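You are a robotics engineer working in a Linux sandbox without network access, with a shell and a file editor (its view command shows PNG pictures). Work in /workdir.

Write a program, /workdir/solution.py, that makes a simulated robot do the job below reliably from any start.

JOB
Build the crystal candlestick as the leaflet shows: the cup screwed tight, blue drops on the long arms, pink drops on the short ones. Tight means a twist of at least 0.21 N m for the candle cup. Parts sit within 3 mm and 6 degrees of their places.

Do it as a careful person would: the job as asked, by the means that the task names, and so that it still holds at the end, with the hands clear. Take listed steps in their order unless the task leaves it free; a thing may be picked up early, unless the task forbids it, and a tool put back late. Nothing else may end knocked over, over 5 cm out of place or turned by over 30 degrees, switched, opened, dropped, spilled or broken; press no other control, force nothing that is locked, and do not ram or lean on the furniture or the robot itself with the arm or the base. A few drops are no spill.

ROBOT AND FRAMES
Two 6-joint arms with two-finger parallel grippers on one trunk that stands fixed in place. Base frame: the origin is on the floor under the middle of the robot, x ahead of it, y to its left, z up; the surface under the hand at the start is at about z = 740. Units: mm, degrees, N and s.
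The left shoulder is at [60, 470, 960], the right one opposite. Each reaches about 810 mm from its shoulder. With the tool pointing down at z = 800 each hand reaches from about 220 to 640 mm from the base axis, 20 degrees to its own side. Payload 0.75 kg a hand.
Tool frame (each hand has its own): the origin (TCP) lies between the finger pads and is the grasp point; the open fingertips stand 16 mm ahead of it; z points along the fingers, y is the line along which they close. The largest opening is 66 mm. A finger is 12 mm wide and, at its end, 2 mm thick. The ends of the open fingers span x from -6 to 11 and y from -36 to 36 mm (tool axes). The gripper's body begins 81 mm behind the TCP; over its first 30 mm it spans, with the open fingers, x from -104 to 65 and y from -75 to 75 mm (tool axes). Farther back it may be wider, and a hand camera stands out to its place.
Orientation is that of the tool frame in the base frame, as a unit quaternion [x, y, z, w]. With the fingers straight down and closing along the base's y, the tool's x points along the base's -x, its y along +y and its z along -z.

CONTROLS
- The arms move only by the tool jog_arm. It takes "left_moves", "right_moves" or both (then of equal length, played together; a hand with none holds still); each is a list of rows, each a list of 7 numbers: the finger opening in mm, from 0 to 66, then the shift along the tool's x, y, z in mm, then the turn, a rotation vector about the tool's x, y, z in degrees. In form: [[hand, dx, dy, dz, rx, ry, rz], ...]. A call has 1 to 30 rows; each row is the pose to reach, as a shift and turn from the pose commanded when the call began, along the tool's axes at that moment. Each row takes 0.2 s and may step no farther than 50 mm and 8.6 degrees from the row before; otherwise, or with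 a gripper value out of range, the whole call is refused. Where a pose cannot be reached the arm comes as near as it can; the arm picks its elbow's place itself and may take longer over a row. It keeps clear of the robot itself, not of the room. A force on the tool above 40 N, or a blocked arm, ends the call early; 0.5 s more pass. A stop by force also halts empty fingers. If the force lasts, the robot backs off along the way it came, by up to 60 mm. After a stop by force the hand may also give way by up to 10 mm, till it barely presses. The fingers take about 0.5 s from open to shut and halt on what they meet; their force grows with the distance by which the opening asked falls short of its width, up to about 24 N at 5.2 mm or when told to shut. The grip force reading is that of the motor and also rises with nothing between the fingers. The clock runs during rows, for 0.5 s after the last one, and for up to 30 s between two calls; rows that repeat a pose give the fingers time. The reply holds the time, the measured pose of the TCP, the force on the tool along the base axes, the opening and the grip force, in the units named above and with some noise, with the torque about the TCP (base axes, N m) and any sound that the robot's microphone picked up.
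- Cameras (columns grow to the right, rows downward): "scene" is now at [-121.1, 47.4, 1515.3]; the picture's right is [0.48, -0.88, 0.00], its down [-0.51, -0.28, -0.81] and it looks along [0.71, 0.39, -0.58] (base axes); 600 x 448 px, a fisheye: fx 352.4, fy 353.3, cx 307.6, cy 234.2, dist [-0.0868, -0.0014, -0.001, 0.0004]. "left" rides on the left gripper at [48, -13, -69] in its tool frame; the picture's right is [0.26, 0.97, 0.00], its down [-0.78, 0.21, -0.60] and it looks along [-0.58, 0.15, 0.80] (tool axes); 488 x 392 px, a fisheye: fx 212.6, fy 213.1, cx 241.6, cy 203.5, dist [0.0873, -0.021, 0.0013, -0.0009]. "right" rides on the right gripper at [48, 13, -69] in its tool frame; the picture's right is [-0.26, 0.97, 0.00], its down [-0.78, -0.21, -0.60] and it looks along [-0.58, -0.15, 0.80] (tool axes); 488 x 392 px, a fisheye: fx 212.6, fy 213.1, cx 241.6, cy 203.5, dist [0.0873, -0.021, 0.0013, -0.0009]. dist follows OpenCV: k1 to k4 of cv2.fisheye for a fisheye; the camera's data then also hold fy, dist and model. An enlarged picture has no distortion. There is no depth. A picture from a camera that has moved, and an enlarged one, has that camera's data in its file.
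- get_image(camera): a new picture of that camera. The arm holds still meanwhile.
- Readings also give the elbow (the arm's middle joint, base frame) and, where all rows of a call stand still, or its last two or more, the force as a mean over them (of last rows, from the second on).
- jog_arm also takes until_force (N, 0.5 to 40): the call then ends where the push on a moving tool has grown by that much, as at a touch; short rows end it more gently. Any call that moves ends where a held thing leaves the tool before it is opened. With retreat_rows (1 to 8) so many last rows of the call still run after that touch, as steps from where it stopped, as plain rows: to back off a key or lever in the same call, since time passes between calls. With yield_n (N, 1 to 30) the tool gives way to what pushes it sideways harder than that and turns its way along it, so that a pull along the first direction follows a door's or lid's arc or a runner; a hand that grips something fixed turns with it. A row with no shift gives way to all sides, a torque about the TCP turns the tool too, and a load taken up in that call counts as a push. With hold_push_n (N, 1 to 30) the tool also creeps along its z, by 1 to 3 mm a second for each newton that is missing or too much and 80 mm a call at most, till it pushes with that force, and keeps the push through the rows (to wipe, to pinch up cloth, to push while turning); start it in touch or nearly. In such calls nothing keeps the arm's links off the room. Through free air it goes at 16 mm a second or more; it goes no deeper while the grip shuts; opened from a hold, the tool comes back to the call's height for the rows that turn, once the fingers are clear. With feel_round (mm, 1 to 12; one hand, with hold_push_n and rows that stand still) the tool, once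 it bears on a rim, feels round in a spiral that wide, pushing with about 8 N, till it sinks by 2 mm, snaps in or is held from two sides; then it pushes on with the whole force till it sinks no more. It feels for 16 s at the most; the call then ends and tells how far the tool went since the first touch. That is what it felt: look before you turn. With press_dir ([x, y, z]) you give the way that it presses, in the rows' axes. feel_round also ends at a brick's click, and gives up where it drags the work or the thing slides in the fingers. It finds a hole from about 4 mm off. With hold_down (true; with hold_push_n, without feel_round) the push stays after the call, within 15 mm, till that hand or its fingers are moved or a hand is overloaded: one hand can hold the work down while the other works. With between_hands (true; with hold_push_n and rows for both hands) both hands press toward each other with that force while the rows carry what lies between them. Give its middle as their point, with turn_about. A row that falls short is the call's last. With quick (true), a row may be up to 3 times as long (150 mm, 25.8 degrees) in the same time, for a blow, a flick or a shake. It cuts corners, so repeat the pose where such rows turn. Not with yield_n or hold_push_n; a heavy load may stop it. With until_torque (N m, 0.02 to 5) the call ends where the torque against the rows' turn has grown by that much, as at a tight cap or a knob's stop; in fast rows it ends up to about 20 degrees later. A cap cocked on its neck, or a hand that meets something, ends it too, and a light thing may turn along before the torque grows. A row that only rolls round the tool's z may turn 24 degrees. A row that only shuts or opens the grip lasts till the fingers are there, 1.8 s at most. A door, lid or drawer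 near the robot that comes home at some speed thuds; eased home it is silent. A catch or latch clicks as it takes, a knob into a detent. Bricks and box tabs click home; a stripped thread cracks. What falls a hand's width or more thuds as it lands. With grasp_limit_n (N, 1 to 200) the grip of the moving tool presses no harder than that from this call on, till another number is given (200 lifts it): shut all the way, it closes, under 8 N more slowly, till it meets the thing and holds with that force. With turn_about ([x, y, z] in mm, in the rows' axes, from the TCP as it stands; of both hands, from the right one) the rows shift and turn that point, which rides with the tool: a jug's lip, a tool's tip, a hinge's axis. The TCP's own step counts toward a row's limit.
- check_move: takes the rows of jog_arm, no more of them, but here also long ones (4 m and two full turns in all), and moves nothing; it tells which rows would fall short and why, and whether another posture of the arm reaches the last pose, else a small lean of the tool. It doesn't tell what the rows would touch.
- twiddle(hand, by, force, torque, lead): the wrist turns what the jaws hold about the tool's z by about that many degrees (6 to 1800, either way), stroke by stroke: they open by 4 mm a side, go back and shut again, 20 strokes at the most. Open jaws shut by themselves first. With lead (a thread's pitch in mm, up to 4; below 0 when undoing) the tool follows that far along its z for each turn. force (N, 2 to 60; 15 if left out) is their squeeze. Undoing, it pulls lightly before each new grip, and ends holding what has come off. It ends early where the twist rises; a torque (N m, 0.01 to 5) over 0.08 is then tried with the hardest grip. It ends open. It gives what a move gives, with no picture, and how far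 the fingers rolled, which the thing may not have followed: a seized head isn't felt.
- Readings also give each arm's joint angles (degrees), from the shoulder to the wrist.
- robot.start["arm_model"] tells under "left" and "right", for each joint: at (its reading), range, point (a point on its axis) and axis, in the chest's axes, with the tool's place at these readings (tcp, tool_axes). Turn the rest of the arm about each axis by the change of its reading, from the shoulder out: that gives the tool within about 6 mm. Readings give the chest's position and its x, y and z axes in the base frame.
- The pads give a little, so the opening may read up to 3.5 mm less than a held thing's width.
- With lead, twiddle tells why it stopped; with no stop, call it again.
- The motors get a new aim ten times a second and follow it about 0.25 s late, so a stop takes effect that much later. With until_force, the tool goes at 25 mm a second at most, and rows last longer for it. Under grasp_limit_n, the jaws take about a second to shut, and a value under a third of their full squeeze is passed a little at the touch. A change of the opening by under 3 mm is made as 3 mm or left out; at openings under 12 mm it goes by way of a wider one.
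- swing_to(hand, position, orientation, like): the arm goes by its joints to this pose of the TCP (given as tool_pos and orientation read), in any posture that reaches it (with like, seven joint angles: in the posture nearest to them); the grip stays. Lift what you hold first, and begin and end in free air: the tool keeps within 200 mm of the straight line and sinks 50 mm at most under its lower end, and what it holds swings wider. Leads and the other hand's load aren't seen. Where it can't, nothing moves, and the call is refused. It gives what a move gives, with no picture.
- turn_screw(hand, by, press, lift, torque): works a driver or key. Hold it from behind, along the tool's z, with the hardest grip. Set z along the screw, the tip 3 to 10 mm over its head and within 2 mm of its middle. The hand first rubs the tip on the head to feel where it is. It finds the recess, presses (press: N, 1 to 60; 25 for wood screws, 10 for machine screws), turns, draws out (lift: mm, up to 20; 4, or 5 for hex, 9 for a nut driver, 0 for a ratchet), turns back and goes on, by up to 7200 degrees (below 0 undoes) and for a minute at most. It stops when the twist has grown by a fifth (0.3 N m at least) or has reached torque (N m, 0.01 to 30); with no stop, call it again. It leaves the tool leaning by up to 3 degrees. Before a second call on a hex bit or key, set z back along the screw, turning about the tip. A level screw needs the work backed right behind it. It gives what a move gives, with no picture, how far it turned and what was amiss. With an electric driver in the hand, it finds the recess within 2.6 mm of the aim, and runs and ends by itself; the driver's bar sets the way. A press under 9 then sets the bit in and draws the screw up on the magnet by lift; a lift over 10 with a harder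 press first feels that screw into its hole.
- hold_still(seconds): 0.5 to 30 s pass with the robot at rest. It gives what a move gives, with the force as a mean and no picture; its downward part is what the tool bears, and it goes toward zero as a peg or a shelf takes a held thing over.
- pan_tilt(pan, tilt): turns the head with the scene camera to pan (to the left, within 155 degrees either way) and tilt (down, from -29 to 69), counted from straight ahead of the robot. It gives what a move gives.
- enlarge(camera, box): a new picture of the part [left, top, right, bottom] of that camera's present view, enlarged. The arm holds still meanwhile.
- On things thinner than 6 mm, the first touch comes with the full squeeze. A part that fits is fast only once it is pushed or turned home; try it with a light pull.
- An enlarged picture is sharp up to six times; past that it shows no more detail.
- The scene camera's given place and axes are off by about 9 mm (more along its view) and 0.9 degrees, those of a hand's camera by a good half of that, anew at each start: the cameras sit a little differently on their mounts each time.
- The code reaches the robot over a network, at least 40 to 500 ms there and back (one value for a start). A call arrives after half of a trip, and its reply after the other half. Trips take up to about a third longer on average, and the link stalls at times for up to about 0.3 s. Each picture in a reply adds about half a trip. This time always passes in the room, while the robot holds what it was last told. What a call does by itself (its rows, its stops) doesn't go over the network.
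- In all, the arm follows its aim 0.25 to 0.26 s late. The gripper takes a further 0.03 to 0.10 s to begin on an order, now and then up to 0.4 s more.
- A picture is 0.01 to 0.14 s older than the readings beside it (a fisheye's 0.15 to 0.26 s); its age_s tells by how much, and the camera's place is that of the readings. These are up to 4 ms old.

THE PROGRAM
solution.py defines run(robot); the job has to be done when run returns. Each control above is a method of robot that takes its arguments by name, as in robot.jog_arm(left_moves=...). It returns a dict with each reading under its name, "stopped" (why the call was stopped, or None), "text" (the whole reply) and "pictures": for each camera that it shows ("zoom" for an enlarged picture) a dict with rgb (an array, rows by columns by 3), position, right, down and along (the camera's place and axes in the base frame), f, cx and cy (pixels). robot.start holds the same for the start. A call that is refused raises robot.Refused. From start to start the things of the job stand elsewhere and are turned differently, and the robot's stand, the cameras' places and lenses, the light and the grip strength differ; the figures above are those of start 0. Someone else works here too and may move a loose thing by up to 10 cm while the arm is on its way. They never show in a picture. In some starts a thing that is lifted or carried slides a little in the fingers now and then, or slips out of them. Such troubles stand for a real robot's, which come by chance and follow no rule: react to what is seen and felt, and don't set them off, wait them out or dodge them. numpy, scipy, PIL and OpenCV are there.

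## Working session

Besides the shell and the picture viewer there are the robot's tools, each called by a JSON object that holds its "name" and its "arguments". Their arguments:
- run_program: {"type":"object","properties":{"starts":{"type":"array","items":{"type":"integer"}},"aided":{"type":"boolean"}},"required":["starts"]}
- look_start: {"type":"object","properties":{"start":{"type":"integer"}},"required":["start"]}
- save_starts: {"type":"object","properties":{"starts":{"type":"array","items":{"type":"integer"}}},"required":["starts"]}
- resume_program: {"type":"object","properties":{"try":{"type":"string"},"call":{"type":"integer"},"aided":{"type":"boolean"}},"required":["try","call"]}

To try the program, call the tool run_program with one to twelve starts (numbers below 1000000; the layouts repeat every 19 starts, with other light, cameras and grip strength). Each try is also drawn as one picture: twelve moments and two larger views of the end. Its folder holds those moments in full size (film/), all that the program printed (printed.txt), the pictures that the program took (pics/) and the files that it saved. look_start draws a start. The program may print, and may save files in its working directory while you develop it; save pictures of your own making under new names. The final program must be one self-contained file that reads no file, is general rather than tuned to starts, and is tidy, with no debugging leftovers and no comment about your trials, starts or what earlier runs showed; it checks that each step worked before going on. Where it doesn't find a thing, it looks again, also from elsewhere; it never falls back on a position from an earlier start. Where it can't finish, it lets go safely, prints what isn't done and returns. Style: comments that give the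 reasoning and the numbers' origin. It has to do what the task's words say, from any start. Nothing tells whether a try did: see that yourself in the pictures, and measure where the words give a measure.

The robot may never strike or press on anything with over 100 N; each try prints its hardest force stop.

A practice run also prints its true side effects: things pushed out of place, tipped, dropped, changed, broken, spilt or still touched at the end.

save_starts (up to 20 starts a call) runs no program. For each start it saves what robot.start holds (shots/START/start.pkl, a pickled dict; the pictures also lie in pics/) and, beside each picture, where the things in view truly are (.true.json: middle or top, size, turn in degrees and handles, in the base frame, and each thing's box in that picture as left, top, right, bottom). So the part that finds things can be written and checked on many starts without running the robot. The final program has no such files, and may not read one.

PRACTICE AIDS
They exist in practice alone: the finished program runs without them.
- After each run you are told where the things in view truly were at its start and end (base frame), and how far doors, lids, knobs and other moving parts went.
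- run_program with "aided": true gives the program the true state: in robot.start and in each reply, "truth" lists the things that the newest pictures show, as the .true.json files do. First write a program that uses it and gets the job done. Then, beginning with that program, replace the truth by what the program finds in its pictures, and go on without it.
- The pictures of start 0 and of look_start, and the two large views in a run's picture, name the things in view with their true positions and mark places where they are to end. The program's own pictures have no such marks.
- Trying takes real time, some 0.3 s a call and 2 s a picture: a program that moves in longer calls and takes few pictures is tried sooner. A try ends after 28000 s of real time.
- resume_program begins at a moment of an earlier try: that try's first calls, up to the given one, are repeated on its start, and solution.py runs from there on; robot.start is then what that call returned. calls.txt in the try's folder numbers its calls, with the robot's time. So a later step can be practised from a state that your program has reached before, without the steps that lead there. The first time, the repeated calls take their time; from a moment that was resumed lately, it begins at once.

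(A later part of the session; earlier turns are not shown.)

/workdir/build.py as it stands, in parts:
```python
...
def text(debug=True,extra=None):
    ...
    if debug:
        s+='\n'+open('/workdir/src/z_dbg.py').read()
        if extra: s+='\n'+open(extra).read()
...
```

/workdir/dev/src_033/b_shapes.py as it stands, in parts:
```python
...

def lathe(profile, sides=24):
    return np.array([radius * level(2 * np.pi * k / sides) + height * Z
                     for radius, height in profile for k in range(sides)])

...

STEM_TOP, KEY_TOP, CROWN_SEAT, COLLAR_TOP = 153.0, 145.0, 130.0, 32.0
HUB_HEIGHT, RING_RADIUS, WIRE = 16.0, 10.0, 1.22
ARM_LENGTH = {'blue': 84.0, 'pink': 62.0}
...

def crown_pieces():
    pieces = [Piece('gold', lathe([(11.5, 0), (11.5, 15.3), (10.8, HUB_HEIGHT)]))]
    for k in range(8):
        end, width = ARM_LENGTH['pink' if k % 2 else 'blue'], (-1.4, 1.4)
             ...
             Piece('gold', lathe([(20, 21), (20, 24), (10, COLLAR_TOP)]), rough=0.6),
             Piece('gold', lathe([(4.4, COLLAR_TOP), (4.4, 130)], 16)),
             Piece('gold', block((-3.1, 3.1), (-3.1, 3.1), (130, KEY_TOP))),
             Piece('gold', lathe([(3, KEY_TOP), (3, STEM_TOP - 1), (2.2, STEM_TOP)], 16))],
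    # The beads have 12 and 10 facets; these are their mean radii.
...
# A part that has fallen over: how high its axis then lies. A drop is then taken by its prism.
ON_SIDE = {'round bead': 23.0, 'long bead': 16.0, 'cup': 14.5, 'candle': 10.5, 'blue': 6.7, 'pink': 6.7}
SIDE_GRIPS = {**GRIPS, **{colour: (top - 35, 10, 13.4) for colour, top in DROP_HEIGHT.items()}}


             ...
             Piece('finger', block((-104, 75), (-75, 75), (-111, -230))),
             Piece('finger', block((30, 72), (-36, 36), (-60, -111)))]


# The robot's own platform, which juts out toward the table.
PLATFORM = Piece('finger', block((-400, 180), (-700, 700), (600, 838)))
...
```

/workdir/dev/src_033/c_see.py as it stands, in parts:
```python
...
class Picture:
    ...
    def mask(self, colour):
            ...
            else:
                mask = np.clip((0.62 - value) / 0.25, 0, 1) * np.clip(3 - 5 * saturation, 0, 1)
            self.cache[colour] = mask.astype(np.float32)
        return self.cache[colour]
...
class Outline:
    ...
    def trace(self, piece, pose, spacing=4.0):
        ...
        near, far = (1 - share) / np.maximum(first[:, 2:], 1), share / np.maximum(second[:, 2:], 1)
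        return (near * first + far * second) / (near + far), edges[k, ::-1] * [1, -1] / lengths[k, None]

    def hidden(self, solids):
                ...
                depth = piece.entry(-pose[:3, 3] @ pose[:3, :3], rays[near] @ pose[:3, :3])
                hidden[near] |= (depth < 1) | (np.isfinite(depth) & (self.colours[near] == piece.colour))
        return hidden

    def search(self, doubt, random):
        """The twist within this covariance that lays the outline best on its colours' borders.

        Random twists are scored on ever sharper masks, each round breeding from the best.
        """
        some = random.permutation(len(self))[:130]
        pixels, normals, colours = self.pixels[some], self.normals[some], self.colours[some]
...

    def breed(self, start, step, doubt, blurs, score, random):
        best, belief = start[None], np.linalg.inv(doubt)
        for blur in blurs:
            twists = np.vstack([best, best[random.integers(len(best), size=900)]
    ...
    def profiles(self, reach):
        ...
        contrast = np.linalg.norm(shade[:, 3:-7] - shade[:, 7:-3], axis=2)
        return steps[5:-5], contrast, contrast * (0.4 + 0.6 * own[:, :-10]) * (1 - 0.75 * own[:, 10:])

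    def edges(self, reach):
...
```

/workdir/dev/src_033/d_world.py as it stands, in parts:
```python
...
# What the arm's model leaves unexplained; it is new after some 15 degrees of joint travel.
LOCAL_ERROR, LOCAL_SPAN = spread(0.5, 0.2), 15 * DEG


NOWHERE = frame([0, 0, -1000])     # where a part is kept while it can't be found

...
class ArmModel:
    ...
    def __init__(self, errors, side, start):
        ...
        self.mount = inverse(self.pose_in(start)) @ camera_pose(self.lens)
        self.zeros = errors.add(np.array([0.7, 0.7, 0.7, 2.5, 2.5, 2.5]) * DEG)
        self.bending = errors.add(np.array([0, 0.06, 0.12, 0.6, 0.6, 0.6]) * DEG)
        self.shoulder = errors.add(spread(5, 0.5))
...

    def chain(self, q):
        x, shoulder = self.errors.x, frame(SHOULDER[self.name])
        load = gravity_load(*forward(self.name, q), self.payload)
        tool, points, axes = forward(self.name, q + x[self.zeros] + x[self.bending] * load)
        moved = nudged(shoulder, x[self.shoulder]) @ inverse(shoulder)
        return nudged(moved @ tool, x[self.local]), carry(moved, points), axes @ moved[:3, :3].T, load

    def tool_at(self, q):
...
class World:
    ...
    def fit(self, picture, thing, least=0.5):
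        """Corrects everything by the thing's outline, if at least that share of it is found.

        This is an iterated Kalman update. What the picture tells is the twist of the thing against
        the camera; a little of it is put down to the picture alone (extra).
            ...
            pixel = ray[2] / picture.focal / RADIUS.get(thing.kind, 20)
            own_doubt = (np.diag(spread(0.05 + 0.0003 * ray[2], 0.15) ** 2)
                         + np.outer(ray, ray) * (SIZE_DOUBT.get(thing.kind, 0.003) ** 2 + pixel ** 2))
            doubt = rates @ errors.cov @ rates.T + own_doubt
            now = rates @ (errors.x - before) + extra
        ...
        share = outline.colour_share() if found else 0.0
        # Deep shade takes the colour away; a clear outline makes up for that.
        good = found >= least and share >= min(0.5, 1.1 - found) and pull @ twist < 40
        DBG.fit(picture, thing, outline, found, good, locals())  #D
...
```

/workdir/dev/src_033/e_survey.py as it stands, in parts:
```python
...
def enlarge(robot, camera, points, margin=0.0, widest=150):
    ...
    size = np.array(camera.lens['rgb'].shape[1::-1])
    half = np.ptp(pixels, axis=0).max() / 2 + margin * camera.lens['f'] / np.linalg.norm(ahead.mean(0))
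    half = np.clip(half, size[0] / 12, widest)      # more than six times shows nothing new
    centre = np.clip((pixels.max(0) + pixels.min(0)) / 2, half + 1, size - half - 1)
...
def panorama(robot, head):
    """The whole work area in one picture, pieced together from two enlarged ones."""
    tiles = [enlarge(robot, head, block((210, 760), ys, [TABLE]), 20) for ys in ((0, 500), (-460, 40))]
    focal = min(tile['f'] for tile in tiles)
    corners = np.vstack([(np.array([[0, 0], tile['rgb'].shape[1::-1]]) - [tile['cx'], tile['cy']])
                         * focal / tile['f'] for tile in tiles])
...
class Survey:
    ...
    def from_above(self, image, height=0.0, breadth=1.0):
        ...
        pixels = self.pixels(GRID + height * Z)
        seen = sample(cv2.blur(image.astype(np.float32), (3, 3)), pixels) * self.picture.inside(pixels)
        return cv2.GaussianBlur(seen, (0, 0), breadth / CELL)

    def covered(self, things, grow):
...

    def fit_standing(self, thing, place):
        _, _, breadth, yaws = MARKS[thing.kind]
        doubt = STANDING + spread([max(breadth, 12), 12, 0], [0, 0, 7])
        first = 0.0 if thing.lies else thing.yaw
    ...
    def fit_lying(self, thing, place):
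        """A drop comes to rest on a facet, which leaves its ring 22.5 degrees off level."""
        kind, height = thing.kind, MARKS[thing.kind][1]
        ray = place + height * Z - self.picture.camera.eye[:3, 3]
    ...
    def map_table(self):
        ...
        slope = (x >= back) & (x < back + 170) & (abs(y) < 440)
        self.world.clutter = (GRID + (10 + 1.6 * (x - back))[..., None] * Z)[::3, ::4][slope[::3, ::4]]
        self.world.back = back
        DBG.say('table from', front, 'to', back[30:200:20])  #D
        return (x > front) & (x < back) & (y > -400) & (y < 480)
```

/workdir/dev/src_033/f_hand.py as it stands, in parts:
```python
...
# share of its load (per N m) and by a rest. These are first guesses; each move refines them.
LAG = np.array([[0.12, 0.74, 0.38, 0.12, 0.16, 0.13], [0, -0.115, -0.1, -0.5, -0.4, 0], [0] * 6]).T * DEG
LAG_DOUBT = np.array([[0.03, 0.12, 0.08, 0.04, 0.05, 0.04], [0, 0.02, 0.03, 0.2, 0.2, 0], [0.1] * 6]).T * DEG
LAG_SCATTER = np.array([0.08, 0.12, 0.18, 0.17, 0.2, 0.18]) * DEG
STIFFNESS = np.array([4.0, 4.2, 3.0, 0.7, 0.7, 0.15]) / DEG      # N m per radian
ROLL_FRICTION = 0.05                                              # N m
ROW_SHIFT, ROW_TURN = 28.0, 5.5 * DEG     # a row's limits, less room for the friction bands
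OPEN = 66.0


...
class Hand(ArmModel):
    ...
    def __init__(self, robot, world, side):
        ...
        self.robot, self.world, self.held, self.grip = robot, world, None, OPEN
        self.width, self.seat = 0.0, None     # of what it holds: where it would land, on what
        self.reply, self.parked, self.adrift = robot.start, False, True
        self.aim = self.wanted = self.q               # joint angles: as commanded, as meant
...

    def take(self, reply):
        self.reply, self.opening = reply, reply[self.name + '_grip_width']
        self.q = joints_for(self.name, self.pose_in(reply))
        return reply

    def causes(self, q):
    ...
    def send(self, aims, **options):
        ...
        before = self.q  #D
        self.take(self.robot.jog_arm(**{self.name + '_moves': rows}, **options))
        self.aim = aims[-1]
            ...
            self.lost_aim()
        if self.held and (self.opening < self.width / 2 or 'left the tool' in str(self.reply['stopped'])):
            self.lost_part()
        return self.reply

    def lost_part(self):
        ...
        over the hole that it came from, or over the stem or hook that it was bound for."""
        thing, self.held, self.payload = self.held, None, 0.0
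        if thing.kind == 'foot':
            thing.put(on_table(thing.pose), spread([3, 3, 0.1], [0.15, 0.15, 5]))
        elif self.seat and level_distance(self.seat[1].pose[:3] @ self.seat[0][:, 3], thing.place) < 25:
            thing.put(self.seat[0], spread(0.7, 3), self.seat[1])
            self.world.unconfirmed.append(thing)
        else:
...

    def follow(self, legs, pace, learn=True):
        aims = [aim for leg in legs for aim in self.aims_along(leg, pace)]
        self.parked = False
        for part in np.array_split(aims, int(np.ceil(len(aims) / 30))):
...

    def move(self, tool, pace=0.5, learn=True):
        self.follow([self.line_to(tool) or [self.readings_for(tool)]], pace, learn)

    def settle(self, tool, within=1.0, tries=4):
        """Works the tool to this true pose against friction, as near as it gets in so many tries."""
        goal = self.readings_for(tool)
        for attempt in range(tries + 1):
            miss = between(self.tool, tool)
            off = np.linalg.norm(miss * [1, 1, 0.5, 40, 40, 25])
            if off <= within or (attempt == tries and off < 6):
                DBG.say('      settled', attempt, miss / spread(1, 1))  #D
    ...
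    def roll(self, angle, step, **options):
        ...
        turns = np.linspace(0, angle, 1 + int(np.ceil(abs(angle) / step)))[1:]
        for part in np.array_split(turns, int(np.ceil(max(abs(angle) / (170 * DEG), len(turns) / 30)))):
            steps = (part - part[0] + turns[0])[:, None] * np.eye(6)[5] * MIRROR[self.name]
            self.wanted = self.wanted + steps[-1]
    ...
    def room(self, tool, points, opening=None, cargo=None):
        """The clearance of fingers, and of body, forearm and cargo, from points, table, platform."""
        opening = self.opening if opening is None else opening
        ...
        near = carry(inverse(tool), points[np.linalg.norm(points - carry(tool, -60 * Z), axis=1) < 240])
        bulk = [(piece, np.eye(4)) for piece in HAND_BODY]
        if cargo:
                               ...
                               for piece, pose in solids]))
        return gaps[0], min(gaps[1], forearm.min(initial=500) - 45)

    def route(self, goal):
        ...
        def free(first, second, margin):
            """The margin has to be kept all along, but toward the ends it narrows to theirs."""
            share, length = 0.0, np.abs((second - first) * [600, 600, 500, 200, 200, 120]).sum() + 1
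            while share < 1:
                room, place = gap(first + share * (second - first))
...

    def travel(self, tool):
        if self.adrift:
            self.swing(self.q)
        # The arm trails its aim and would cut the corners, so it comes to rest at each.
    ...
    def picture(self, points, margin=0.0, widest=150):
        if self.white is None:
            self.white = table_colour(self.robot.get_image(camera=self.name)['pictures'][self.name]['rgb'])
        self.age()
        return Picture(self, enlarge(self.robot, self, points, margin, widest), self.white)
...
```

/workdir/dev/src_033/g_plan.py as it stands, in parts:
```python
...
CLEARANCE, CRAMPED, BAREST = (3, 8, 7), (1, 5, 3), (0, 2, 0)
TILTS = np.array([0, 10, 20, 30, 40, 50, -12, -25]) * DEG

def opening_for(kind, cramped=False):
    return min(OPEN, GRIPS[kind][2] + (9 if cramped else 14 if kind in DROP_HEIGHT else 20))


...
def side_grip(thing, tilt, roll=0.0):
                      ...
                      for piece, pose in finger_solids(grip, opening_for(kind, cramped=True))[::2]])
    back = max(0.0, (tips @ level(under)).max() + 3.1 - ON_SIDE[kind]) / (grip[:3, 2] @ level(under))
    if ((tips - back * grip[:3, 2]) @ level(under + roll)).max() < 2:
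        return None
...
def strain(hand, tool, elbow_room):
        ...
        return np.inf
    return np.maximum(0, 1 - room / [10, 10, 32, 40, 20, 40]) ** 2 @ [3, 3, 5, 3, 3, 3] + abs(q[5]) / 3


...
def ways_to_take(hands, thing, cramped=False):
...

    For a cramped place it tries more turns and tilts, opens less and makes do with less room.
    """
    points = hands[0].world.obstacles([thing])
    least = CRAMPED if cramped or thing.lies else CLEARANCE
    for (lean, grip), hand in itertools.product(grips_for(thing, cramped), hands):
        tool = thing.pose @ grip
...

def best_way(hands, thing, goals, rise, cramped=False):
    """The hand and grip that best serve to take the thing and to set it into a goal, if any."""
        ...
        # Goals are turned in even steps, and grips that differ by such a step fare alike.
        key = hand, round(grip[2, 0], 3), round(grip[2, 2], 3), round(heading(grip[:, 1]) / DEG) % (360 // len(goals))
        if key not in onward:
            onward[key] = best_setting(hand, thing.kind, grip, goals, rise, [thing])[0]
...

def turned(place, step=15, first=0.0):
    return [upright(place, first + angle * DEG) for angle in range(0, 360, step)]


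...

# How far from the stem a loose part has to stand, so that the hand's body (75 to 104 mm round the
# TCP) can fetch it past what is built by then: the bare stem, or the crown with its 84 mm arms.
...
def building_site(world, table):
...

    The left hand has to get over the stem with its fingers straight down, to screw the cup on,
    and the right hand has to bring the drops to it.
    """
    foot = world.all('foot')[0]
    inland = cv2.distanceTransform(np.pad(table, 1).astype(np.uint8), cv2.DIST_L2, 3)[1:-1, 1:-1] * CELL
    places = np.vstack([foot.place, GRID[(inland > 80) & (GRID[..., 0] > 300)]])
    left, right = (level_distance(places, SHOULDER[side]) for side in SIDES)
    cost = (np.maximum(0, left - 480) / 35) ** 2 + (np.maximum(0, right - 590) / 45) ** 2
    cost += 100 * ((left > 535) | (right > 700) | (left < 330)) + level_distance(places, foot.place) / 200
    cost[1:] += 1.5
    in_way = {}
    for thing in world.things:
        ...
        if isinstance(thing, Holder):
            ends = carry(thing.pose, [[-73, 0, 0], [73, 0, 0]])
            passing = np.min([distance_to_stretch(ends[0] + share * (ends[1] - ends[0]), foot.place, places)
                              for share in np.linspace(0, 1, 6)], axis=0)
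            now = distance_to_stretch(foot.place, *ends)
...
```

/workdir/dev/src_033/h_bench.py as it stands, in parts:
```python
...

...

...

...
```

```bash
cd /workdir && cat > /tmp/e.py <<'E'
from sub import *
# ---- shapes
sub('b_shapes.py',"""ON_SIDE = {'round bead': 23.0, 'long bead': 16.0, 'cup': 14.5, 'candle': 10.5, 'blue': 6.7, 'pink': 6.7}
""","""ON_SIDE = {'round bead': 23.0, 'long bead': 16.0, 'cup': 14.5, 'candle': 10.5,
           'blue': 6.7, 'pink': 6.7}
""")
sub('b_shapes.py',"""STEM_TOP, KEY_TOP, CROWN_SEAT, COLLAR_TOP = 153.0, 145.0, 130.0, 32.0
""","""# Heights on the foot: its collar, the round rod, the square that keys the crown, the thread.
COLLAR_TOP, CROWN_SEAT, KEY_TOP, STEM_TOP = 32.0, 130.0, 145.0, 153.0
""")
sub('b_shapes.py',"""def crown_pieces():
""","""def crown_pieces():
    \"\"\"The hub and eight arms, long and short by turns, each with a notch between two posts.\"\"\"
""")
sub('b_shapes.py',"""             Piece('gold', lathe([(4.4, COLLAR_TOP), (4.4, 130)], 16)),
             Piece('gold', block((-3.1, 3.1), (-3.1, 3.1), (130, KEY_TOP))),
""","""             Piece('gold', lathe([(4.4, COLLAR_TOP), (4.4, CROWN_SEAT)], 16)),
             Piece('gold', block((-3.1, 3.1), (-3.1, 3.1), (CROWN_SEAT, KEY_TOP))),
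""")
sub('b_shapes.py',"""def lathe(profile, sides=24):
""","""def lathe(profile, sides=24):
    \"\"\"The corners of a turned shape from its (radius, height) pairs.\"\"\"
""")
sub('b_shapes.py',"""             Piece('finger', block((30, 72), (-36, 36), (-60, -111)))]


# The robot's own""","""             Piece('finger', block((30, 72), (-36, 36), (-60, -111)))]
# The robot's own""")
# ---- see
sub('c_see.py',"""        return (near * first + far * second) / (near + far), edges[k, ::-1] * [1, -1] / lengths[k, None]
""","""        normals = edges[k, ::-1] * [1, -1] / lengths[k, None]
        return (near * first + far * second) / (near + far), normals
""")
sub('c_see.py',"""                hidden[near] |= (depth < 1) | (np.isfinite(depth) & (self.colours[near] == piece.colour))
""","""                alike = self.colours[near] == piece.colour
                hidden[near] |= (depth < 1) | (np.isfinite(depth) & alike)
""")
sub('c_see.py',"""        return steps[5:-5], contrast, contrast * (0.4 + 0.6 * own[:, :-10]) * (1 - 0.75 * own[:, 10:])
""","""        inner, outer = own[:, :-10], own[:, 10:]
        return steps[5:-5], contrast, contrast * (0.4 + 0.6 * inner) * (1 - 0.75 * outer)
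""")
sub('c_see.py',"""    def breed(self, start, step, doubt, blurs, score, random):
""","""    def breed(self, start, step, doubt, blurs, score, random):
        \"\"\"For each blur: 900 twists scattered round the best 12, by about that blur's width.\"\"\"
""")
sub('c_see.py',"""        \"\"\"The twist within this covariance that lays the outline best on its colours' borders.

        Random twists are scored on ever sharper masks, each round breeding from the best.
        \"\"\"
""","""        \"\"\"The twist within this covariance that lays the outline best on its colours' borders,
        which are blurred at first, by as much as the outline may be off, and then ever less.\"\"\"
""")
sub('c_see.py',"""            else:
                mask = np.clip((0.62 - value)""","""            else:     # the foot and the fingers are dark and grey
                mask = np.clip((0.62 - value)""")
# ---- world
sub('d_world.py',"""LOCAL_ERROR, LOCAL_SPAN = spread(0.5, 0.2), 15 * DEG


NOWHERE""","""LOCAL_ERROR, LOCAL_SPAN = spread(0.5, 0.2), 15 * DEG
NOWHERE""")
sub('d_world.py',"""    def chain(self, q):
        x, shoulder""","""    def chain(self, q):
        \"\"\"Like forward, but with the errors known so far, and with the joints' loads.\"\"\"
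        x, shoulder""")
sub('d_world.py',"""        return nudged(moved @ tool, x[self.local]), carry(moved, points), axes @ moved[:3, :3].T, load
""","""        tool = nudged(moved @ tool, x[self.local])
        return tool, carry(moved, points), axes @ moved[:3, :3].T, load
""")
sub('d_world.py',"""        self.zeros = errors.add(np.array([0.7, 0.7, 0.7, 2.5, 2.5, 2.5]) * DEG)
""","""        # The manual has the tool off by some millimetres but 2 to 6 degrees: mostly at the wrist.
        self.zeros = errors.add(np.array([0.7, 0.7, 0.7, 2.5, 2.5, 2.5]) * DEG)
""")
sub('d_world.py',"""            own_doubt = (np.diag(spread(0.05 + 0.0003 * ray[2], 0.15) ** 2)
                         + np.outer(ray, ray) * (SIZE_DOUBT.get(thing.kind, 0.003) ** 2 + pixel ** 2))
""","""            size_doubt = np.hypot(SIZE_DOUBT.get(thing.kind, 0.003), pixel)
            own_doubt = (np.diag(spread(0.05 + 0.0003 * ray[2], 0.15) ** 2)
                         + np.outer(ray, ray) * size_doubt ** 2)
""")
sub('d_world.py',"""        # Deep shade takes the colour away; a clear outline makes up for that.
""","""        # Deep shade takes the colour away; a clear outline makes up for that. A twist of over six
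        # standard deviations is some other thing's.
""")
sub('d_world.py',"""        \"\"\"Corrects everything by the thing's outline, if at least that share of it is found.

""","""        \"\"\"Corrects everything by the thing's outline and returns the fit's merit, up to 1; or
        changes nothing and returns 0 if less than that share of the outline is found.

""")
# ---- survey
sub('e_survey.py',"""    half = np.ptp(pixels, axis=0).max() / 2 + margin * camera.lens['f'] / np.linalg.norm(ahead.mean(0))
""","""    scale = camera.lens['f'] / np.linalg.norm(ahead.mean(0))
    half = np.ptp(pixels, axis=0).max() / 2 + margin * scale
""")
sub('e_survey.py',"""    tiles = [enlarge(robot, head, block((210, 760), ys, [TABLE]), 20) for ys in ((0, 500), (-460, 40))]
""","""    tiles = [enlarge(robot, head, block((210, 760), ys, [TABLE]), 20)
             for ys in ((0, 500), (-460, 40))]
""")
sub('e_survey.py',"""        seen = sample(cv2.blur(image.astype(np.float32), (3, 3)), pixels) * self.picture.inside(pixels)
        return cv2.GaussianBlur(seen, (0, 0), breadth / CELL)
""","""        seen = sample(cv2.blur(image.astype(np.float32), (3, 3)), pixels)
        return cv2.GaussianBlur(seen * self.picture.inside(pixels), (0, 0), breadth / CELL)
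""")
sub('e_survey.py',"""        self.world.clutter = (GRID + (10 + 1.6 * (x - back))[..., None] * Z)[::3, ::4][slope[::3, ::4]]
        self.world.back = back
""","""        raised = GRID + (10 + 1.6 * (x - back))[..., None] * Z
        self.world.back, self.world.clutter = back, raised[::3, ::4][slope[::3, ::4]]
""")
sub('e_survey.py',"""    def fit_standing(self, thing, place):
""","""    def fit_standing(self, thing, place):
        \"\"\"The (merit, pose, doubt) of the best fit upright near this place.\"\"\"
""")
sub('e_survey.py',"""        \"\"\"A drop comes to rest on a facet, which leaves its ring 22.5 degrees off level.\"\"\"
""","""        \"\"\"The like on its side. A drop lies on a facet, with its ring 22.5 degrees off level.\"\"\"
""")
# ---- hand
cut('f_hand.py',"LAG = np.array","LAG_SCATTER","""LAG = np.array([[0.12, 0.74, 0.38, 0.12, 0.16, 0.13],
                [0, -0.115, -0.1, -0.5, -0.4, 0],
                [0, 0, 0, 0, 0, 0]]).T * DEG
LAG_DOUBT = np.array([[0.03, 0.12, 0.08, 0.04, 0.05, 0.04],
                      [0, 0.02, 0.03, 0.2, 0.2, 0],
                      [0.1, 0.1, 0.1, 0.1, 0.1, 0.1]]).T * DEG
""")
sub('f_hand.py',"""        if self.held and (self.opening < self.width / 2 or 'left the tool' in str(self.reply['stopped'])):
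""","""        if self.held and (self.opening < self.width / 2
                          or 'left the tool' in str(self.reply['stopped'])):
""")
sub('f_hand.py',"""        thing, self.held, self.payload = self.held, None, 0.0
        if thing.kind == 'foot':
""","""        thing, self.held, self.payload = self.held, None, 0.0
        seat, bearer = self.seat
        if thing.kind == 'foot':
""")
sub('f_hand.py',"""        elif self.seat and level_distance(self.seat[1].pose[:3] @ self.seat[0][:, 3], thing.place) < 25:
            thing.put(self.seat[0], spread(0.7, 3), self.seat[1])
""","""        elif bearer and level_distance(carry(bearer.pose, seat[:3, 3]), thing.place) < 25:
            thing.put(seat, spread(0.7, 3), bearer)
""")
sub('f_hand.py',"""        self.width, self.seat = 0.0, None     # of what it holds: where it would land, on what
""","""        self.width = 0.0                              # of what it holds
        self.seat = NOWHERE, None                     # where that would land, and on what
""")
sub('h_bench.py',"""        hand.width, hand.seat = width_at(thing.kind, grip), thing.parent and (thing.base, thing.parent)
""","""        hand.width, hand.seat = width_at(thing.kind, grip), (thing.base, thing.parent)
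""")
sub('f_hand.py',"""        \"\"\"Works the tool to this true pose against friction, as near as it gets in so many tries.\"\"\"
""","""        \"\"\"Works the tool to this true pose against friction, as near as so many tries get it.\"\"\"
""")
sub('f_hand.py',"""            miss = between(self.tool, tool)
            off = np.linalg.norm(miss * [1, 1, 0.5, 40, 40, 25])
""","""            # Height matters least, and a turn counts by how far it moves the end of a part.
            miss = between(self.tool, tool)
            off = np.linalg.norm(miss * [1, 1, 0.5, 40, 40, 25])
""")
sub('f_hand.py',"""        for part in np.array_split(turns, int(np.ceil(max(abs(angle) / (170 * DEG), len(turns) / 30)))):
""","""        # A call takes 30 rows, and a rotation vector tells turns of under 180 degrees only.
        calls = int(np.ceil(max(len(turns) / 30, abs(angle) / (170 * DEG))))
        for part in np.array_split(turns, calls):
""")
cut('f_hand.py',"""        \"\"\"The clearance of fingers, and of body""","        bulk = [","""        \"\"\"The clearance from points, table and platform: of the fingers, and of all the rest.\"\"\"
        opening = self.opening if opening is None else opening
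        elbow, wrist = forward(self.name, joints_for(self.name, tool))[1][2:4]
        along = np.clip((points - elbow) @ (wrist - elbow) / FOREARM ** 2, 0, 1)
        forearm = np.linalg.norm(points - elbow - np.outer(along, wrist - elbow), axis=1)
        near = carry(inverse(tool), points)
        near = near[np.linalg.norm(near + 60 * Z, axis=1) < 240]
""")
sub('f_hand.py',"forearm.min(initial=500) - 45)","forearm.min(initial=500) - FOREARM_RADIUS)")
sub('f_hand.py',"OPEN = 66.0\n","OPEN, FOREARM_RADIUS = 66.0, 45.0\n")
sub('f_hand.py',"""            self.white = table_colour(self.robot.get_image(camera=self.name)['pictures'][self.name]['rgb'])
""","""            plain = self.robot.get_image(camera=self.name)['pictures'][self.name]
            self.white = table_colour(plain['rgb'])
""")
sub('f_hand.py',"""    def take(self, reply):""","""    def read(self, reply):""")
import re
s=open('src/f_hand.py').read(); s=s.replace('self.take(self.robot','self.read(self.robot').replace("""        self.q = joints_for(self.name, self.pose_in(reply))
        return reply
""","""        self.q = joints_for(self.name, self.pose_in(reply))
"""); open('src/f_hand.py','w').write(s)
sub('f_hand.py',"""    def follow(self, legs, pace, learn=True):
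""","""    def follow(self, legs, pace, learn=True):
        \"\"\"Along each leg's readings at this share of full speed, and checks that it got there.\"\"\"
""")
sub('f_hand.py',"""    def move(self, tool, pace=0.5, learn=True):
""","""    def move(self, tool, pace=0.5, learn=True):
        \"\"\"Straight to this true pose. Where it may touch something, the lag tells nothing.\"\"\"
""")
sub('f_hand.py',"""    def travel(self, tool):
""","""    def travel(self, tool):
        \"\"\"To this true pose by a free path.\"\"\"
""")
sub('f_hand.py',"""            share, length = 0.0, np.abs((second - first) * [600, 600, 500, 200, 200, 120]).sum() + 1
""","""            share, length = 0.0, abs(second - first) @ JOINT_SWEEP + 1
""")
sub('f_hand.py',"OPEN, FOREARM_RADIUS = 66.0, 45.0\n","""JOINT_SWEEP = np.array([600, 600, 500, 200, 200, 120])      # the hand's way in mm per radian
OPEN, FOREARM_RADIUS = 66.0, 45.0
""")
# ---- plan
sub('g_plan.py',"""    return min(OPEN, GRIPS[kind][2] + (9 if cramped else 14 if kind in DROP_HEIGHT else 20))
""","""    \"\"\"Open by 10 mm a side, and less where neighbours stand near.\"\"\"
    if cramped:
        return SIDE_GRIPS[kind][2] + 9
    return min(OPEN, GRIPS[kind][2] + (14 if kind in DROP_HEIGHT else 20))
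""")
sub('g_plan.py',"""    back = max(0.0, (tips @ level(under)).max() + 3.1 - ON_SIDE[kind]) / (grip[:3, 2] @ level(under))
""","""    down = level(under)
    back = max(0.0, (tips @ down).max() + 3.1 - ON_SIDE[kind]) / (grip[:3, 2] @ down)
""")
sub('g_plan.py',"""    return np.maximum(0, 1 - room / [10, 10, 32, 40, 20, 40]) ** 2 @ [3, 3, 5, 3, 3, 3] + abs(q[5]) / 3
""","""    tight = np.maximum(0, 1 - room / EASY_ROOM)
    return tight ** 2 @ [3, 3, 5, 3, 3, 3] + abs(q[5]) / 3
""")
sub('g_plan.py',"""TILTS = np.array""","""EASY_ROOM = np.array([10, 10, 32, 40, 20, 40])     # degrees left to each joint for an easy pose
TILTS = np.array""")
sub('g_plan.py',"""    least = CRAMPED if cramped or thing.lies else CLEARANCE
""","""    least = (CLEARANCE, CRAMPED, BAREST)[int(cramped) + int(thing.lies)]
""")
sub('g_plan.py',"""    For a cramped place it tries more turns and tilts, opens less and makes do with less room.
""","""    For a cramped place it tries more turns and tilts and opens less. There, and for a part that
    lies flat on the table, it makes do with less room.
""")
sub('g_plan.py',"""        key = hand, round(grip[2, 0], 3), round(grip[2, 2], 3), round(heading(grip[:, 1]) / DEG) % (360 // len(goals))
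""","""        rest = round(heading(grip[:, 1]) / DEG) % (360 // len(goals))
        key = hand, round(grip[2, 0], 3), round(grip[2, 2], 3), rest
""")
sub('g_plan.py',"""def turned(place, step=15, first=0.0):
""","""def turned(place, step=15, first=0.0):
    \"\"\"Upright poses at this place, one for every so many degrees.\"\"\"
""")
sub('g_plan.py',"""# How far from the stem a loose part""","""def inland(table):
    \"\"\"How far each cell of GRID lies within the open table.\"\"\"
    cells = cv2.distanceTransform(np.pad(table, 1).astype(np.uint8), cv2.DIST_L2, 3)
    return CELL * cells[1:-1, 1:-1]


# How far from the stem a loose part""")
sub('g_plan.py',"""    inland = cv2.distanceTransform(np.pad(table, 1).astype(np.uint8), cv2.DIST_L2, 3)[1:-1, 1:-1] * CELL
    places = np.vstack([foot.place, GRID[(inland > 80) & (GRID[..., 0] > 300)]])
""","""    places = np.vstack([foot.place, GRID[(inland(table) > 80) & (GRID[..., 0] > 300)]])
""")
sub('g_plan.py',"""    cost += 100 * ((left > 535) | (right > 700) | (left < 330)) + level_distance(places, foot.place) / 200
    cost[1:] += 1.5
""","""    cost += 100 * ((left > 535) | (right > 700) | (left < 330))
    cost[1:] += 1.5 + level_distance(places[1:], foot.place) / 200      # for moving the foot
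""")
sub('g_plan.py',"""            ends = carry(thing.pose, [[-73, 0, 0], [73, 0, 0]])
            passing = np.min([distance_to_stretch(ends[0] + share * (ends[1] - ends[0]), foot.place, places)
                              for share in np.linspace(0, 1, 6)], axis=0)
            now = distance_to_stretch(foot.place, *ends)
            cost += 100 * (passing < min(105, now - 2))
            cost += (np.maximum(0, 195 - distance_to_stretch(places, *ends)) / 15) ** 2
""","""            # A holder has to stay, so the foot has to pass it and to stand well clear of it.
            row = carry(thing.pose, np.linspace(-73 * X, 73 * X, 6))
            passing = distance_to_stretch(row[:, None], foot.place, places).min(0)
            now = distance_to_stretch(foot.place, row[0], row[-1])
            cost += 100 * (passing < min(105, now - 2))
            cost += (np.maximum(0, 195 - distance_to_stretch(places, row[0], row[-1])) / 15) ** 2
""")
sub('g_plan.py',"""    The left hand has to get over the stem with its fingers straight down, to screw the cup on,
    and the right hand has to bring the drops to it.
""","""    The left hand has to get over the stem with its fingers straight down, to screw the cup on,
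    which it can up to 535 mm from its shoulder; the right hand, leaning, has to bring the drops.
""")
cut('g_plan.py',"""    inland = cv2.distanceTransform""","    others = world.obstacles([thing])[::3]","""    radius, foot = RADIUS[thing.kind], world.all('foot')[0]
    places = GRID[::3, ::3][inland(table)[::3, ::3] > radius + 25]
    places = places[level_distance(places, site) > ELBOW_ROOM.get(thing.kind, 170) + 12]
    places = places[distance_to_stretch(places, foot.place, site) > RADIUS['foot'] + radius + 20]
""")
# ---- bench
sub('h_bench.py',"""            for hole in HOLES * (not holder.missing):
                if all(level_distance(drop.own[:3, 3], hole[:3, 3]) > 20 for drop in holder.marks()[1]):
                    yield turned(carry(holder.pose, hole[:3, 3]), 180, holder.yaw), holder
""","""            for hole in HOLES * (not holder.missing):
                place = carry(holder.pose, hole[:3, 3])
                if all(level_distance(drop.place, place) > 20 for drop in holder.marks()[1]):
                    yield turned(place, 180, holder.yaw), holder
""")
sub('h_bench.py',"""ASKEW = spread([8, 8, 1], [8, 8, 10])
FOOT_MASS = 0.5
""","""ASKEW = spread([8, 8, 1], [8, 8, 10])       # and about a drop that was brushed in its hole
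FOOT_MASS = 0.5                             # kg
""")
sub('h_bench.py',"""    def find_all(self):
""","""    def find_all(self):
        \"\"\"Finds all parts from the head, then learns the arms' errors by looking at them.\"\"\"
""")
sub('h_bench.py',"""    def reach(self, hand, tool):
""","""    def reach(self, hand, tool):
        \"\"\"Only one hand is ever over the table.\"\"\"
""")
sub('h_bench.py',"""    def sight(self, hand, thing):
""","""    def sight(self, hand, thing):
        \"\"\"Makes sure that the thing is still about where it is thought to be.\"\"\"
""")
sub('h_bench.py',"""    def set_aside(self, thing):
""","""    def set_aside(self, thing):
        \"\"\"Takes the thing, unless it is held, to the best resting place that a grip allows.\"\"\"
""")
# ---- job
sub('i_job.py',"""    seated, before = (crown.pose @ on_hook(colour, hook, *where, flip) for where in ((-8, -4), BEFORE_HOOK))
""","""    seated = crown.pose @ on_hook(colour, hook, flip=flip)
    before = crown.pose @ on_hook(colour, hook, *BEFORE_HOOK, flip)
""")
sub('i_job.py',"""class Job(Bench):

""","""class Job(Bench):
    \"\"\"The leaflet's steps. What is done is read from the world, so a step can be taken anew.\"\"\"

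""")
sub('i_job.py',"""    def place_foot(self):
""","""    def place_foot(self):
        \"\"\"Stands the foot where both hands can work at it, with room all round.\"\"\"
""")
sub('i_job.py',"""    def sight_candlestick(self, hand, turned=False):""","""    def sight_candlestick(self, hand, just_turned=False):""")
sub('i_job.py',"margin=5 + 20 * turned)","margin=5 + 20 * just_turned)")
sub('i_job.py',"if not turned and self.world.fit","if not just_turned and self.world.fit")
sub('i_job.py',"self.sight_candlestick(hand, turned=True)","self.sight_candlestick(hand, just_turned=True)")
sub('i_job.py',"""            self.aim_at_stem(hand, yaw, top, lowest, 1.6 * (attempt > 1) * level(attempt * 120 * DEG))
""","""            shift = 1.6 * (attempt > 1) * level(attempt * 120 * DEG)
            self.aim_at_stem(hand, yaw, top, lowest, shift)
""")
s=open('src/i_job.py').read(); i=s.index('    def turn_for'); j=s.index('    def hang(')
s=s[:i]+s[i:j].replace('best_way','plan').replace('''"""First turns the candlestick if that makes the best way much easier; returns that way."""''','''"""First turns the candlestick if that makes the planned way much easier; returns it."""''')+s[j:]; open('src/i_job.py','w').write(s)
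sub('i_job.py',"""        \"\"\"Measures all drops from two sides; returns those near the limits of 3 mm and 6 degrees.\"\"\"
""","""        \"\"\"Measures the drops from three sides; returns those near the 3 mm and 6 degrees.\"\"\"
""")
sub('i_job.py',"""        around = carry(inverse(drop.pose) @ crown.pose @ seat, lathe([(20, DROP_HEIGHT[drop.kind])], 4))
""","""        around = carry(inverse(drop.pose) @ crown.pose @ seat,
                       lathe([(20, DROP_HEIGHT[drop.kind])], 4))
""")
sub('i_job.py',"""            if (self.look_at_hook(hand, drop, seat)
                    and (abs(self.off_seat(drop, seat, drop.pivot) - 8.5 * Z) < [4.5, 4.5, 5]).all()):
""","""            seen = self.look_at_hook(hand, drop, seat)
            # The ring's hole is 15 mm wide, which leaves the arm 5 mm of play to each side.
            if seen and all(abs(self.off_seat(drop, seat, drop.pivot) - 8.5 * Z) < [4.5, 4.5, 5]):
""")
sub('i_job.py',"""    def release_drop(self, hand, seat):
""","""    def release_drop(self, hand, seat):
        \"\"\"Lowers the ring into the notch, so that it does not fall and swing, and leaves it.\"\"\"
""")
sub('i_job.py',"""    def attempt(self, name, action):
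        try:
            action()
        except (Setback, self.robot.Refused, np.linalg.LinAlgError) as why:
""","""    def attempt(self, name, action):
        try:
            action()
        except Exception as why:      # whatever it is, the hands still have to be cleared
            DBG.error(why)  #D
""")
sub('i_job.py',"""    def attempt(self, name, action):""","""    @staticmethod
    def attempt(name, action):""")
sub('z_dbg.py',"""    moves=[]; fits=[]; pics=0  #D
""","""    moves=[]; fits=[]; pics=0  #D
    @classmethod  #D
    def error(c,why):  #D
        import traceback  #D
        if not isinstance(why,Setback): c.out('SETBACK EXCEPTION',traceback.format_exc())  #D
""")
E
python3 /tmp/e.py && python3 build.py final && awk 'length>100{print FILENAME": "FNR": "length": "$0}' solution.py; python3 -c "import solution" && grep -n "\.take(\|\.seat" src/*.py dev/t7.py dev/x_drop.py | cut -c1-150
```

```text
src/f_hand.py:30:        self.seat = NOWHERE, None                     # where that would land, and on what
src/f_hand.py:78:        seat, bearer = self.seat
src/h_bench.py:174:        hand.width, hand.seat = width_at(thing.kind, grip), (thing.base, thing.parent)
src/h_bench.py:224:                self.take(hand, thing, grip, cramped)
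src/i_job.py:102:        hand.seat = upright(seat * Z, yaw), foot
src/i_job.py:273:        self.take(hand, drop, grip)
src/i_job.py:297:            self.take(hand, drop, grip)
src/i_job.py:370:            hand.seat = seat, crown
```

```bash
cd /workdir && cat dev/t7.py | cut -c1-260
```

```text
# random layouts through the planner only
import sys; A=sys.argv[1:]
exec(open('/workdir/dev/lib.py').read())
S=pickle.load(open('/workdir/shots/0/start.pkl','rb'))
class R:
    start=S
    class Refused(Exception): pass
RANGE={'blue holder':((350,575),(-235,-20),28),'pink holder':((375,530),(-335,-160),22),'foot':((330,585),(-65,200),180),'crown':((375,585),(115,415),180)}
LOG=[]
class Sim(Job):
    def take(s,hand,thing,grip,cramped=False):
        if cramped: LOG.append('cramped '+thing.kind)
        if thing.lies: LOG.append('side %s %d'%(hand.name[0],np.sign(-grip[2,0])*round(np.arccos(-grip[2,2])/DEG)))
        thing.put(inverse(grip),IN_FINGERS,hand); hand.held=thing; hand.q=hand.wanted=joints_for(hand.name,frame([400,0,900],tool_axes(0,0)))
    def set_down(s,hand,goals,holder=None):
        t=hand.held; g=s.choose_goal(hand,goals,30); t.put(inverse(holder.pose)@g if holder else g,STANDING,holder); hand.held=None; LOG.append(('hole ' if holder else 'laid ' if t.lies else 'down ')+t.kind[:5])
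    def aim_at_stem(s,*a): pass
    def lower(s,*a): return True
    def let_go(s,hand,pose,doubt,parent=None): t,hand.held=hand.held,None; t.put(pose,doubt,parent)
    def sight_candlestick(s,*a,**k): pass
    def confirm(s,*a): pass
    def screw_cup(s): s.tightened=.3
    def turn_candlestick(s,a): f=s.part('foot'); f.put(upright(f.place,f.yaw-a),STANDING); LOG.append('t%d'%round(a/DEG))
    def thread(s,*a): pass
    def release_drop(s,hand,seat): s.let_go(hand,seat,ON_HOOK,s.part('crown'))
    def centre_drop(s,*a): pass
    def check_drops(s): s.drops_checked=True
    def recover(s,a):
        for h in s.hands:
            if h.held: s.set_aside(h.held)
    def overview(s):
        for h in s.hands: h.parked=True
    def attempt(s,name,action):
        try: action()
        except Setback as e: LOG.append('SETBACK %s: %s'%(name,e)); return False
        return True
Hand.move=lambda *a,**k:None
DBG.say=DBG.step=DBG.mark=DBG.final=classmethod(lambda *a:None)
def layout(seed):
    J=Sim(R); W=J.world; g=np.random.default_rng(seed); done=[]
    if seed<19:
        TT=true_things(seed)
        for k,T in TT:
            if k=='holder': c=min((t for t in TT if t[0] in DROP_HEIGHT),key=lambda t:np.linalg.norm(t[1][:2,3]-T[:2,3]))[0]; W.all(c+' holder')[0].put(T,STANDING)
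            elif k not in DROP_HEIGHT: W.all(k)[0].put(T,STANDING)
    else:
      dx=g.uniform(-25,10)
      for k in ['blue holder','pink holder','foot','crown','round bead','long bead','cup','candle']:
        xs,ys,a=RANGE.get(k,((270,622),(-340,260),180)); t=J.part(k)
        while True:
            t.put(upright([g.uniform(*xs)+dx,g.uniform(*ys),TABLE],g.uniform(-a,a)*DEG),STANDING); P=carry(t.pose,SURFACES[k])[:,:2]
            if min(level_distance(t.place,s) for s in SHOULDER.values())<(696 if k not in RANGE else 666 if k=='foot' else 636) and all(np.linalg.norm(P[:,None]-Q[None],axis=2).min()>20 for Q in done): done.append(P); break
    back=max(max(t.place[0] for t in W.things)+45,640); x,y=GRID[...,0],GRID[...,1]; J.table=(x>back-440)&(x>220)&(x<back)&(y>-400)&(y<480)
    slope=(x>=back)&(x<back+170)&(abs(y)<440); W.clutter=(GRID+(10+1.6*(x-back))[...,None]*Z)[::3,::4][slope[::3,::4]]
    return J
def draw(W,n):
    im=np.full((560,900,3),255,np.uint8); P=lambda p:np.c_[450-p[:,1],760-p[:,0]].round().astype(np.int32)
    for s in SIDES: cv2.circle(im,tuple(int(v) for v in P(SHOULDER[s][None])[0]),570,(200,200,200),2)
    C={'gold':(0,170,220),'dark':(60,60,60),'purple':(200,0,150),'teal':(170,170,0),'blue':(255,80,0),'pink':(180,130,255),'red':(0,0,255),'wood':(150,190,210)}
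    for t in W.things:
        for pc,pose in t.solids(): cv2.fillConvexPoly(im,cv2.convexHull(P(carry(pose,pc.corners))),C[pc.colour])
    cv2.putText(im,str(n),(10,60),0,2,(0,0,0),4); cv2.rectangle(im,(0,0),(899,559),(0,0,0),2); return im
if __name__=='__main__':
  import io,contextlib
  for n in eval(A[0]):
    J=layout(n); LOG.clear(); t0=time.time()
    with contextlib.redirect_stdout(io.StringIO()): J.build()
    L=[l for i,l in enumerate(LOG) if l not in LOG[:i] or l[0]=='t']
    print(n,'FAIL' if J.open_steps() else 'ok',J.site[:2],'|'.join(L),'%.0fs'%(time.time()-t0),flush=True)
```

```bash
cd /workdir && (python3 dev/t7.py "range(0,19)" > /tmp/t7.out 2>&1 &) ; timeout 550 python3 dev/t10.py "[n for n in range(0,72) if n%6>3]" 2>&1 | cut -c1-170; cat /tmp/t7.out | cut -c1-150
```

```text
4 blue drop 3 ok [ 575. -168.] stem 341 gap 16 cramped blue|side r 120|laid blue|t105|side r 65 13s
5 pink drop 3 FAIL [ 510. -295.] stem 456 gap 9 ere is no place to set the pink drop aside 11s
10 blue drop 4 FAIL [420. -17.] stem 131 gap 32 ere is no place to set the blue drop aside 99s
11 pink drop 1 ok [ 313. -181.] stem 246 gap 29 t60|side r 75 9s
16 blue drop 3 FAIL [398. -23.] stem 118 gap 28 ere is no place to set the blue drop aside 102s
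17 pink drop 3 ok [ 469. -336.] stem 426 gap 26 t75|side r -70 7s
22 blue drop 4 ok [399. -29.] stem 180 gap 18 side r 85|laid blue|t60|side r -60 29s
23 pink drop 1 ok [ 365. -155.] stem 204 gap 36 t30|side r 75 13s
28 blue drop 3 ok [495. -85.] stem 274 gap 70 side r 100|laid blue|t45|side r 55 12s
29 pink drop 4 FAIL [378. -58.] stem 126 gap 16 ere is no place to set the pink drop aside 41s
34 blue drop 1 FAIL [352. -57.] stem 118 gap 35 ere is no place to set the blue drop aside 43s
0 ok [320.  65.] down cup|down candl|down foot|t45|t90|t75|t75|t75 28s
1 ok [320.  35.] down cup|down candl|down foot|t105|t45|t90 24s
2 ok [305. 140.] down cup|down foot|t60|t135|t90 21s
3 ok [305. 125.] down foot|t75|t90|t90|t60|t90|t90 21s
4 ok [305.  40.] down foot|t90|t90|t45|t90 21s
5 ok [310. 115.] down round|down cup|down foot|t75|t90|t90|t60|t90|t90 24s
6 ok [305.  45.] down cup|down foot|t90|t90|t45|t90 37s
7 ok [305. 170.] down round|down cup|down candl|down foot|t90|t120|t90|t90 23s
8 ok [330.  65.] down foot|t75|t75|t90|t90 14s
9 ok [320. 125.] down round|down foot|cramped long bead|t45|t90|t90|t60|t90|t90 19s
10 ok [305.  45.] down long |down foot|t75|t90|t45|t90 19s
11 ok [320.  65.] down candl|down foot|t30|t90|t90|t60|t90|t90 31s
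12 ok [305. 105.] down round|down cup|down foot|t225|t105|t90 18s
13 ok [315. 115.] down long |down cup|down foot|t75|t105|t60|t75|t90|t90 33s
14 ok [320.  65.] down round|down foot|t75|t90|t60|t90|t90 22s
15 ok [360.  60.] down cup|down candl|down foot|t60|t90|t90|t60|t90|t60 29s
16 ok [305.  50.] down foot|t60|t90|t90|t60|t90 27s
17 ok [325.  65.] down foot|t105|t90|t60|t90|t90 26s
18 ok [305.  20.] down foot|cramped round bead|t75|t105|t120 21s
```

```bash
cd /workdir && pkill -f t10.py; python3 build.py && tail -3 solution.py | cut -c1-80
```

```text
        if not m: return ''  #D
        p=carry(t.pose,[0,0,m[0]['size'][2]/2]); u=min(m,key=lambda u:np.linalg.
        return ' err %s yaw %.0f tilt %.0f/%s'%((p-u['centre']).round(1),wrapped
```

{"name": "run_program", "arguments": {"starts": [40], "aided": true}}

```text
start 40: the program ran to its end; ended at 1163 s after 764 calls; force stops 0; side effects: none; picture: runs/034_start40/film.png
truly, at the start (base frame, mm): candlestick foot middle [331.0, 77.0, 817.0], turned -104.0 degrees; round stem bead middle [207.0, 259.0, 761.0], turned 124.0 degrees; long stem bead middle [465.0, 127.0, 768.0], turned -99.0 degrees; hook crown middle [416.0, 412.0, 748.0], turned 162.0 degrees; candle middle [504.0, -12.0, 775.0], turned -14.0 degrees; long prism drop middle [286.0, -47.0, 789.0], turned 3.0 degrees; long prism drop middle [332.0, -45.0, 789.0], turned 3.0 degrees; long prism drop middle [378.0, -43.0, 789.0], turned 3.0 degrees; long prism drop middle [424.0, -40.0, 789.0], turned 3.0 degrees; short prism drop middle [312.0, -143.0, 778.0], turned -13.0 degrees; short prism drop middle [357.0, -153.0, 778.0], turned -13.0 degrees; short prism drop middle [401.0, -164.0, 778.0], turned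 -13.0 degrees; short prism drop middle [446.0, -175.0, 778.0], turned -13.0 degrees; candle cup middle [415.0, 203.0, 755.0], turned -48.0 degrees; drop holder middle [355.0, -44.0, 753.0], turned -87.0 degrees; drop holder middle [379.0, -159.0, 753.0], turned -103.0 degrees
truly, at the end (base frame, mm): candlestick foot middle [309.0, 150.0, 817.0], turned -35.0 degrees; round stem bead middle [310.0, 149.0, 793.0], turned -3.0 degrees; long stem bead middle [310.0, 150.0, 842.0], turned -58.0 degrees; hook crown middle [309.0, 150.0, 878.0], turned 144.0 degrees; candle middle [309.0, 150.0, 934.0], turned -21.0 degrees; long prism drop middle [372.0, 106.0, 835.0], turned 144.0 degrees; long prism drop middle [246.0, 194.0, 834.0], turned -35.0 degrees; long prism drop middle [352.0, 211.0, 834.0], turned -127.0 degrees; long prism drop middle [264.0, 86.0, 834.0], turned 55.0 degrees; short prism drop middle [299.0, 202.0, 845.0], turned -82.0 degrees; short prism drop middle [255.0, 141.0, 845.0], turned 9.0 degrees; candle cup middle [309.0, 150.0, 901.0], turned -27.0 degrees; sample sign middle [600.0, 418.0, 757.0], turned -84.0 degrees
The candlestick is built; the cup took 0.33 N m.
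```

```bash
cd /workdir && python3 rep.py 034 200; ls runs/034_start40 | grep -v "^f[0-9]\|^ck"; ls runs/034_start40/film; cat rep.py
```

```text
034_start40 | tight 0.15 0.33 | strokes 5 | turns 90 105 90 | off  (9) | seat 10 | aims 5 | dev 0.8 0.8 -1.4 2.2 0.7 -1.0 0.7 -0.1 tilt<=4 yaw<=2 | rej {'fingers': 1}
     == call 54 t 86 search round bead
calls.txt
film
film.png
fits.pkl
log.txt
moves.pkl
pics
printed.txt
solution.py
00_0s.png
01_241s.png
02_533s.png
03_738s.png
04_850s.png
05_993s.png
06_1115s.png
07_1115s.png
08_1161s.png
09_1162s.png
10_1162s.png
11_1163s.png
import sys,glob,re,collections
for d in sorted(glob.glob('/workdir/runs/%s*'%sys.argv[1]),key=lambda d:(d[:17],int(d.split('start')[-1]))):
    L=open(d+'/log.txt').read().splitlines(); o=[d[14:]]
    o.append('tight '+' '.join('%.2f'%float(l.split()[1]) for l in L if 'tightened' in l))
    o.append('strokes %d'%sum('stroke' in l for l in L))
    o.append('turns '+' '.join('%s'%l.split('by')[1].strip()[:-2] for l in L if 'turn by' in l))
    q=[float(l.split('off by')[1]) for l in L if 'quarters' in l]; o.append('off '+' '.join('%d'%x for x in q if abs(x)>8)+' (%d)'%len(q))
    o.append('seat %d'%sum('released' in l for l in L)); o.append('aims %d'%sum('MARK over' in l for l in L))
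    f=[l.split() for l in L if 'final' in l and 'r-L' in l]
    if f: o.append('dev '+' '.join('%.1f'%(float(x[4])+8) for x in f)+' tilt<=%d yaw<=%d'%(max(int(x[12].split('/')[0]) for x in f),max(abs(float(x[10])) for x in f)))
    r=collections.Counter(re.match(r'\s*fit#\d+ \w+ (.*?) n\d',l).group(1) for l in L if 'REJECTED' in l and 'crown' not in l and 'scene' not in l)
    o.append('rej '+str(dict(r)))
    print(' | '.join(o))
    for l in L:
        if 'SETBACK' in l or 'NOT THR' in l or ('STOP' in l and 'until_torque' not in l) or 'search' in l: print('    ',l[:int(sys.argv[2]) if len(sys.argv)>2 else 150])
```

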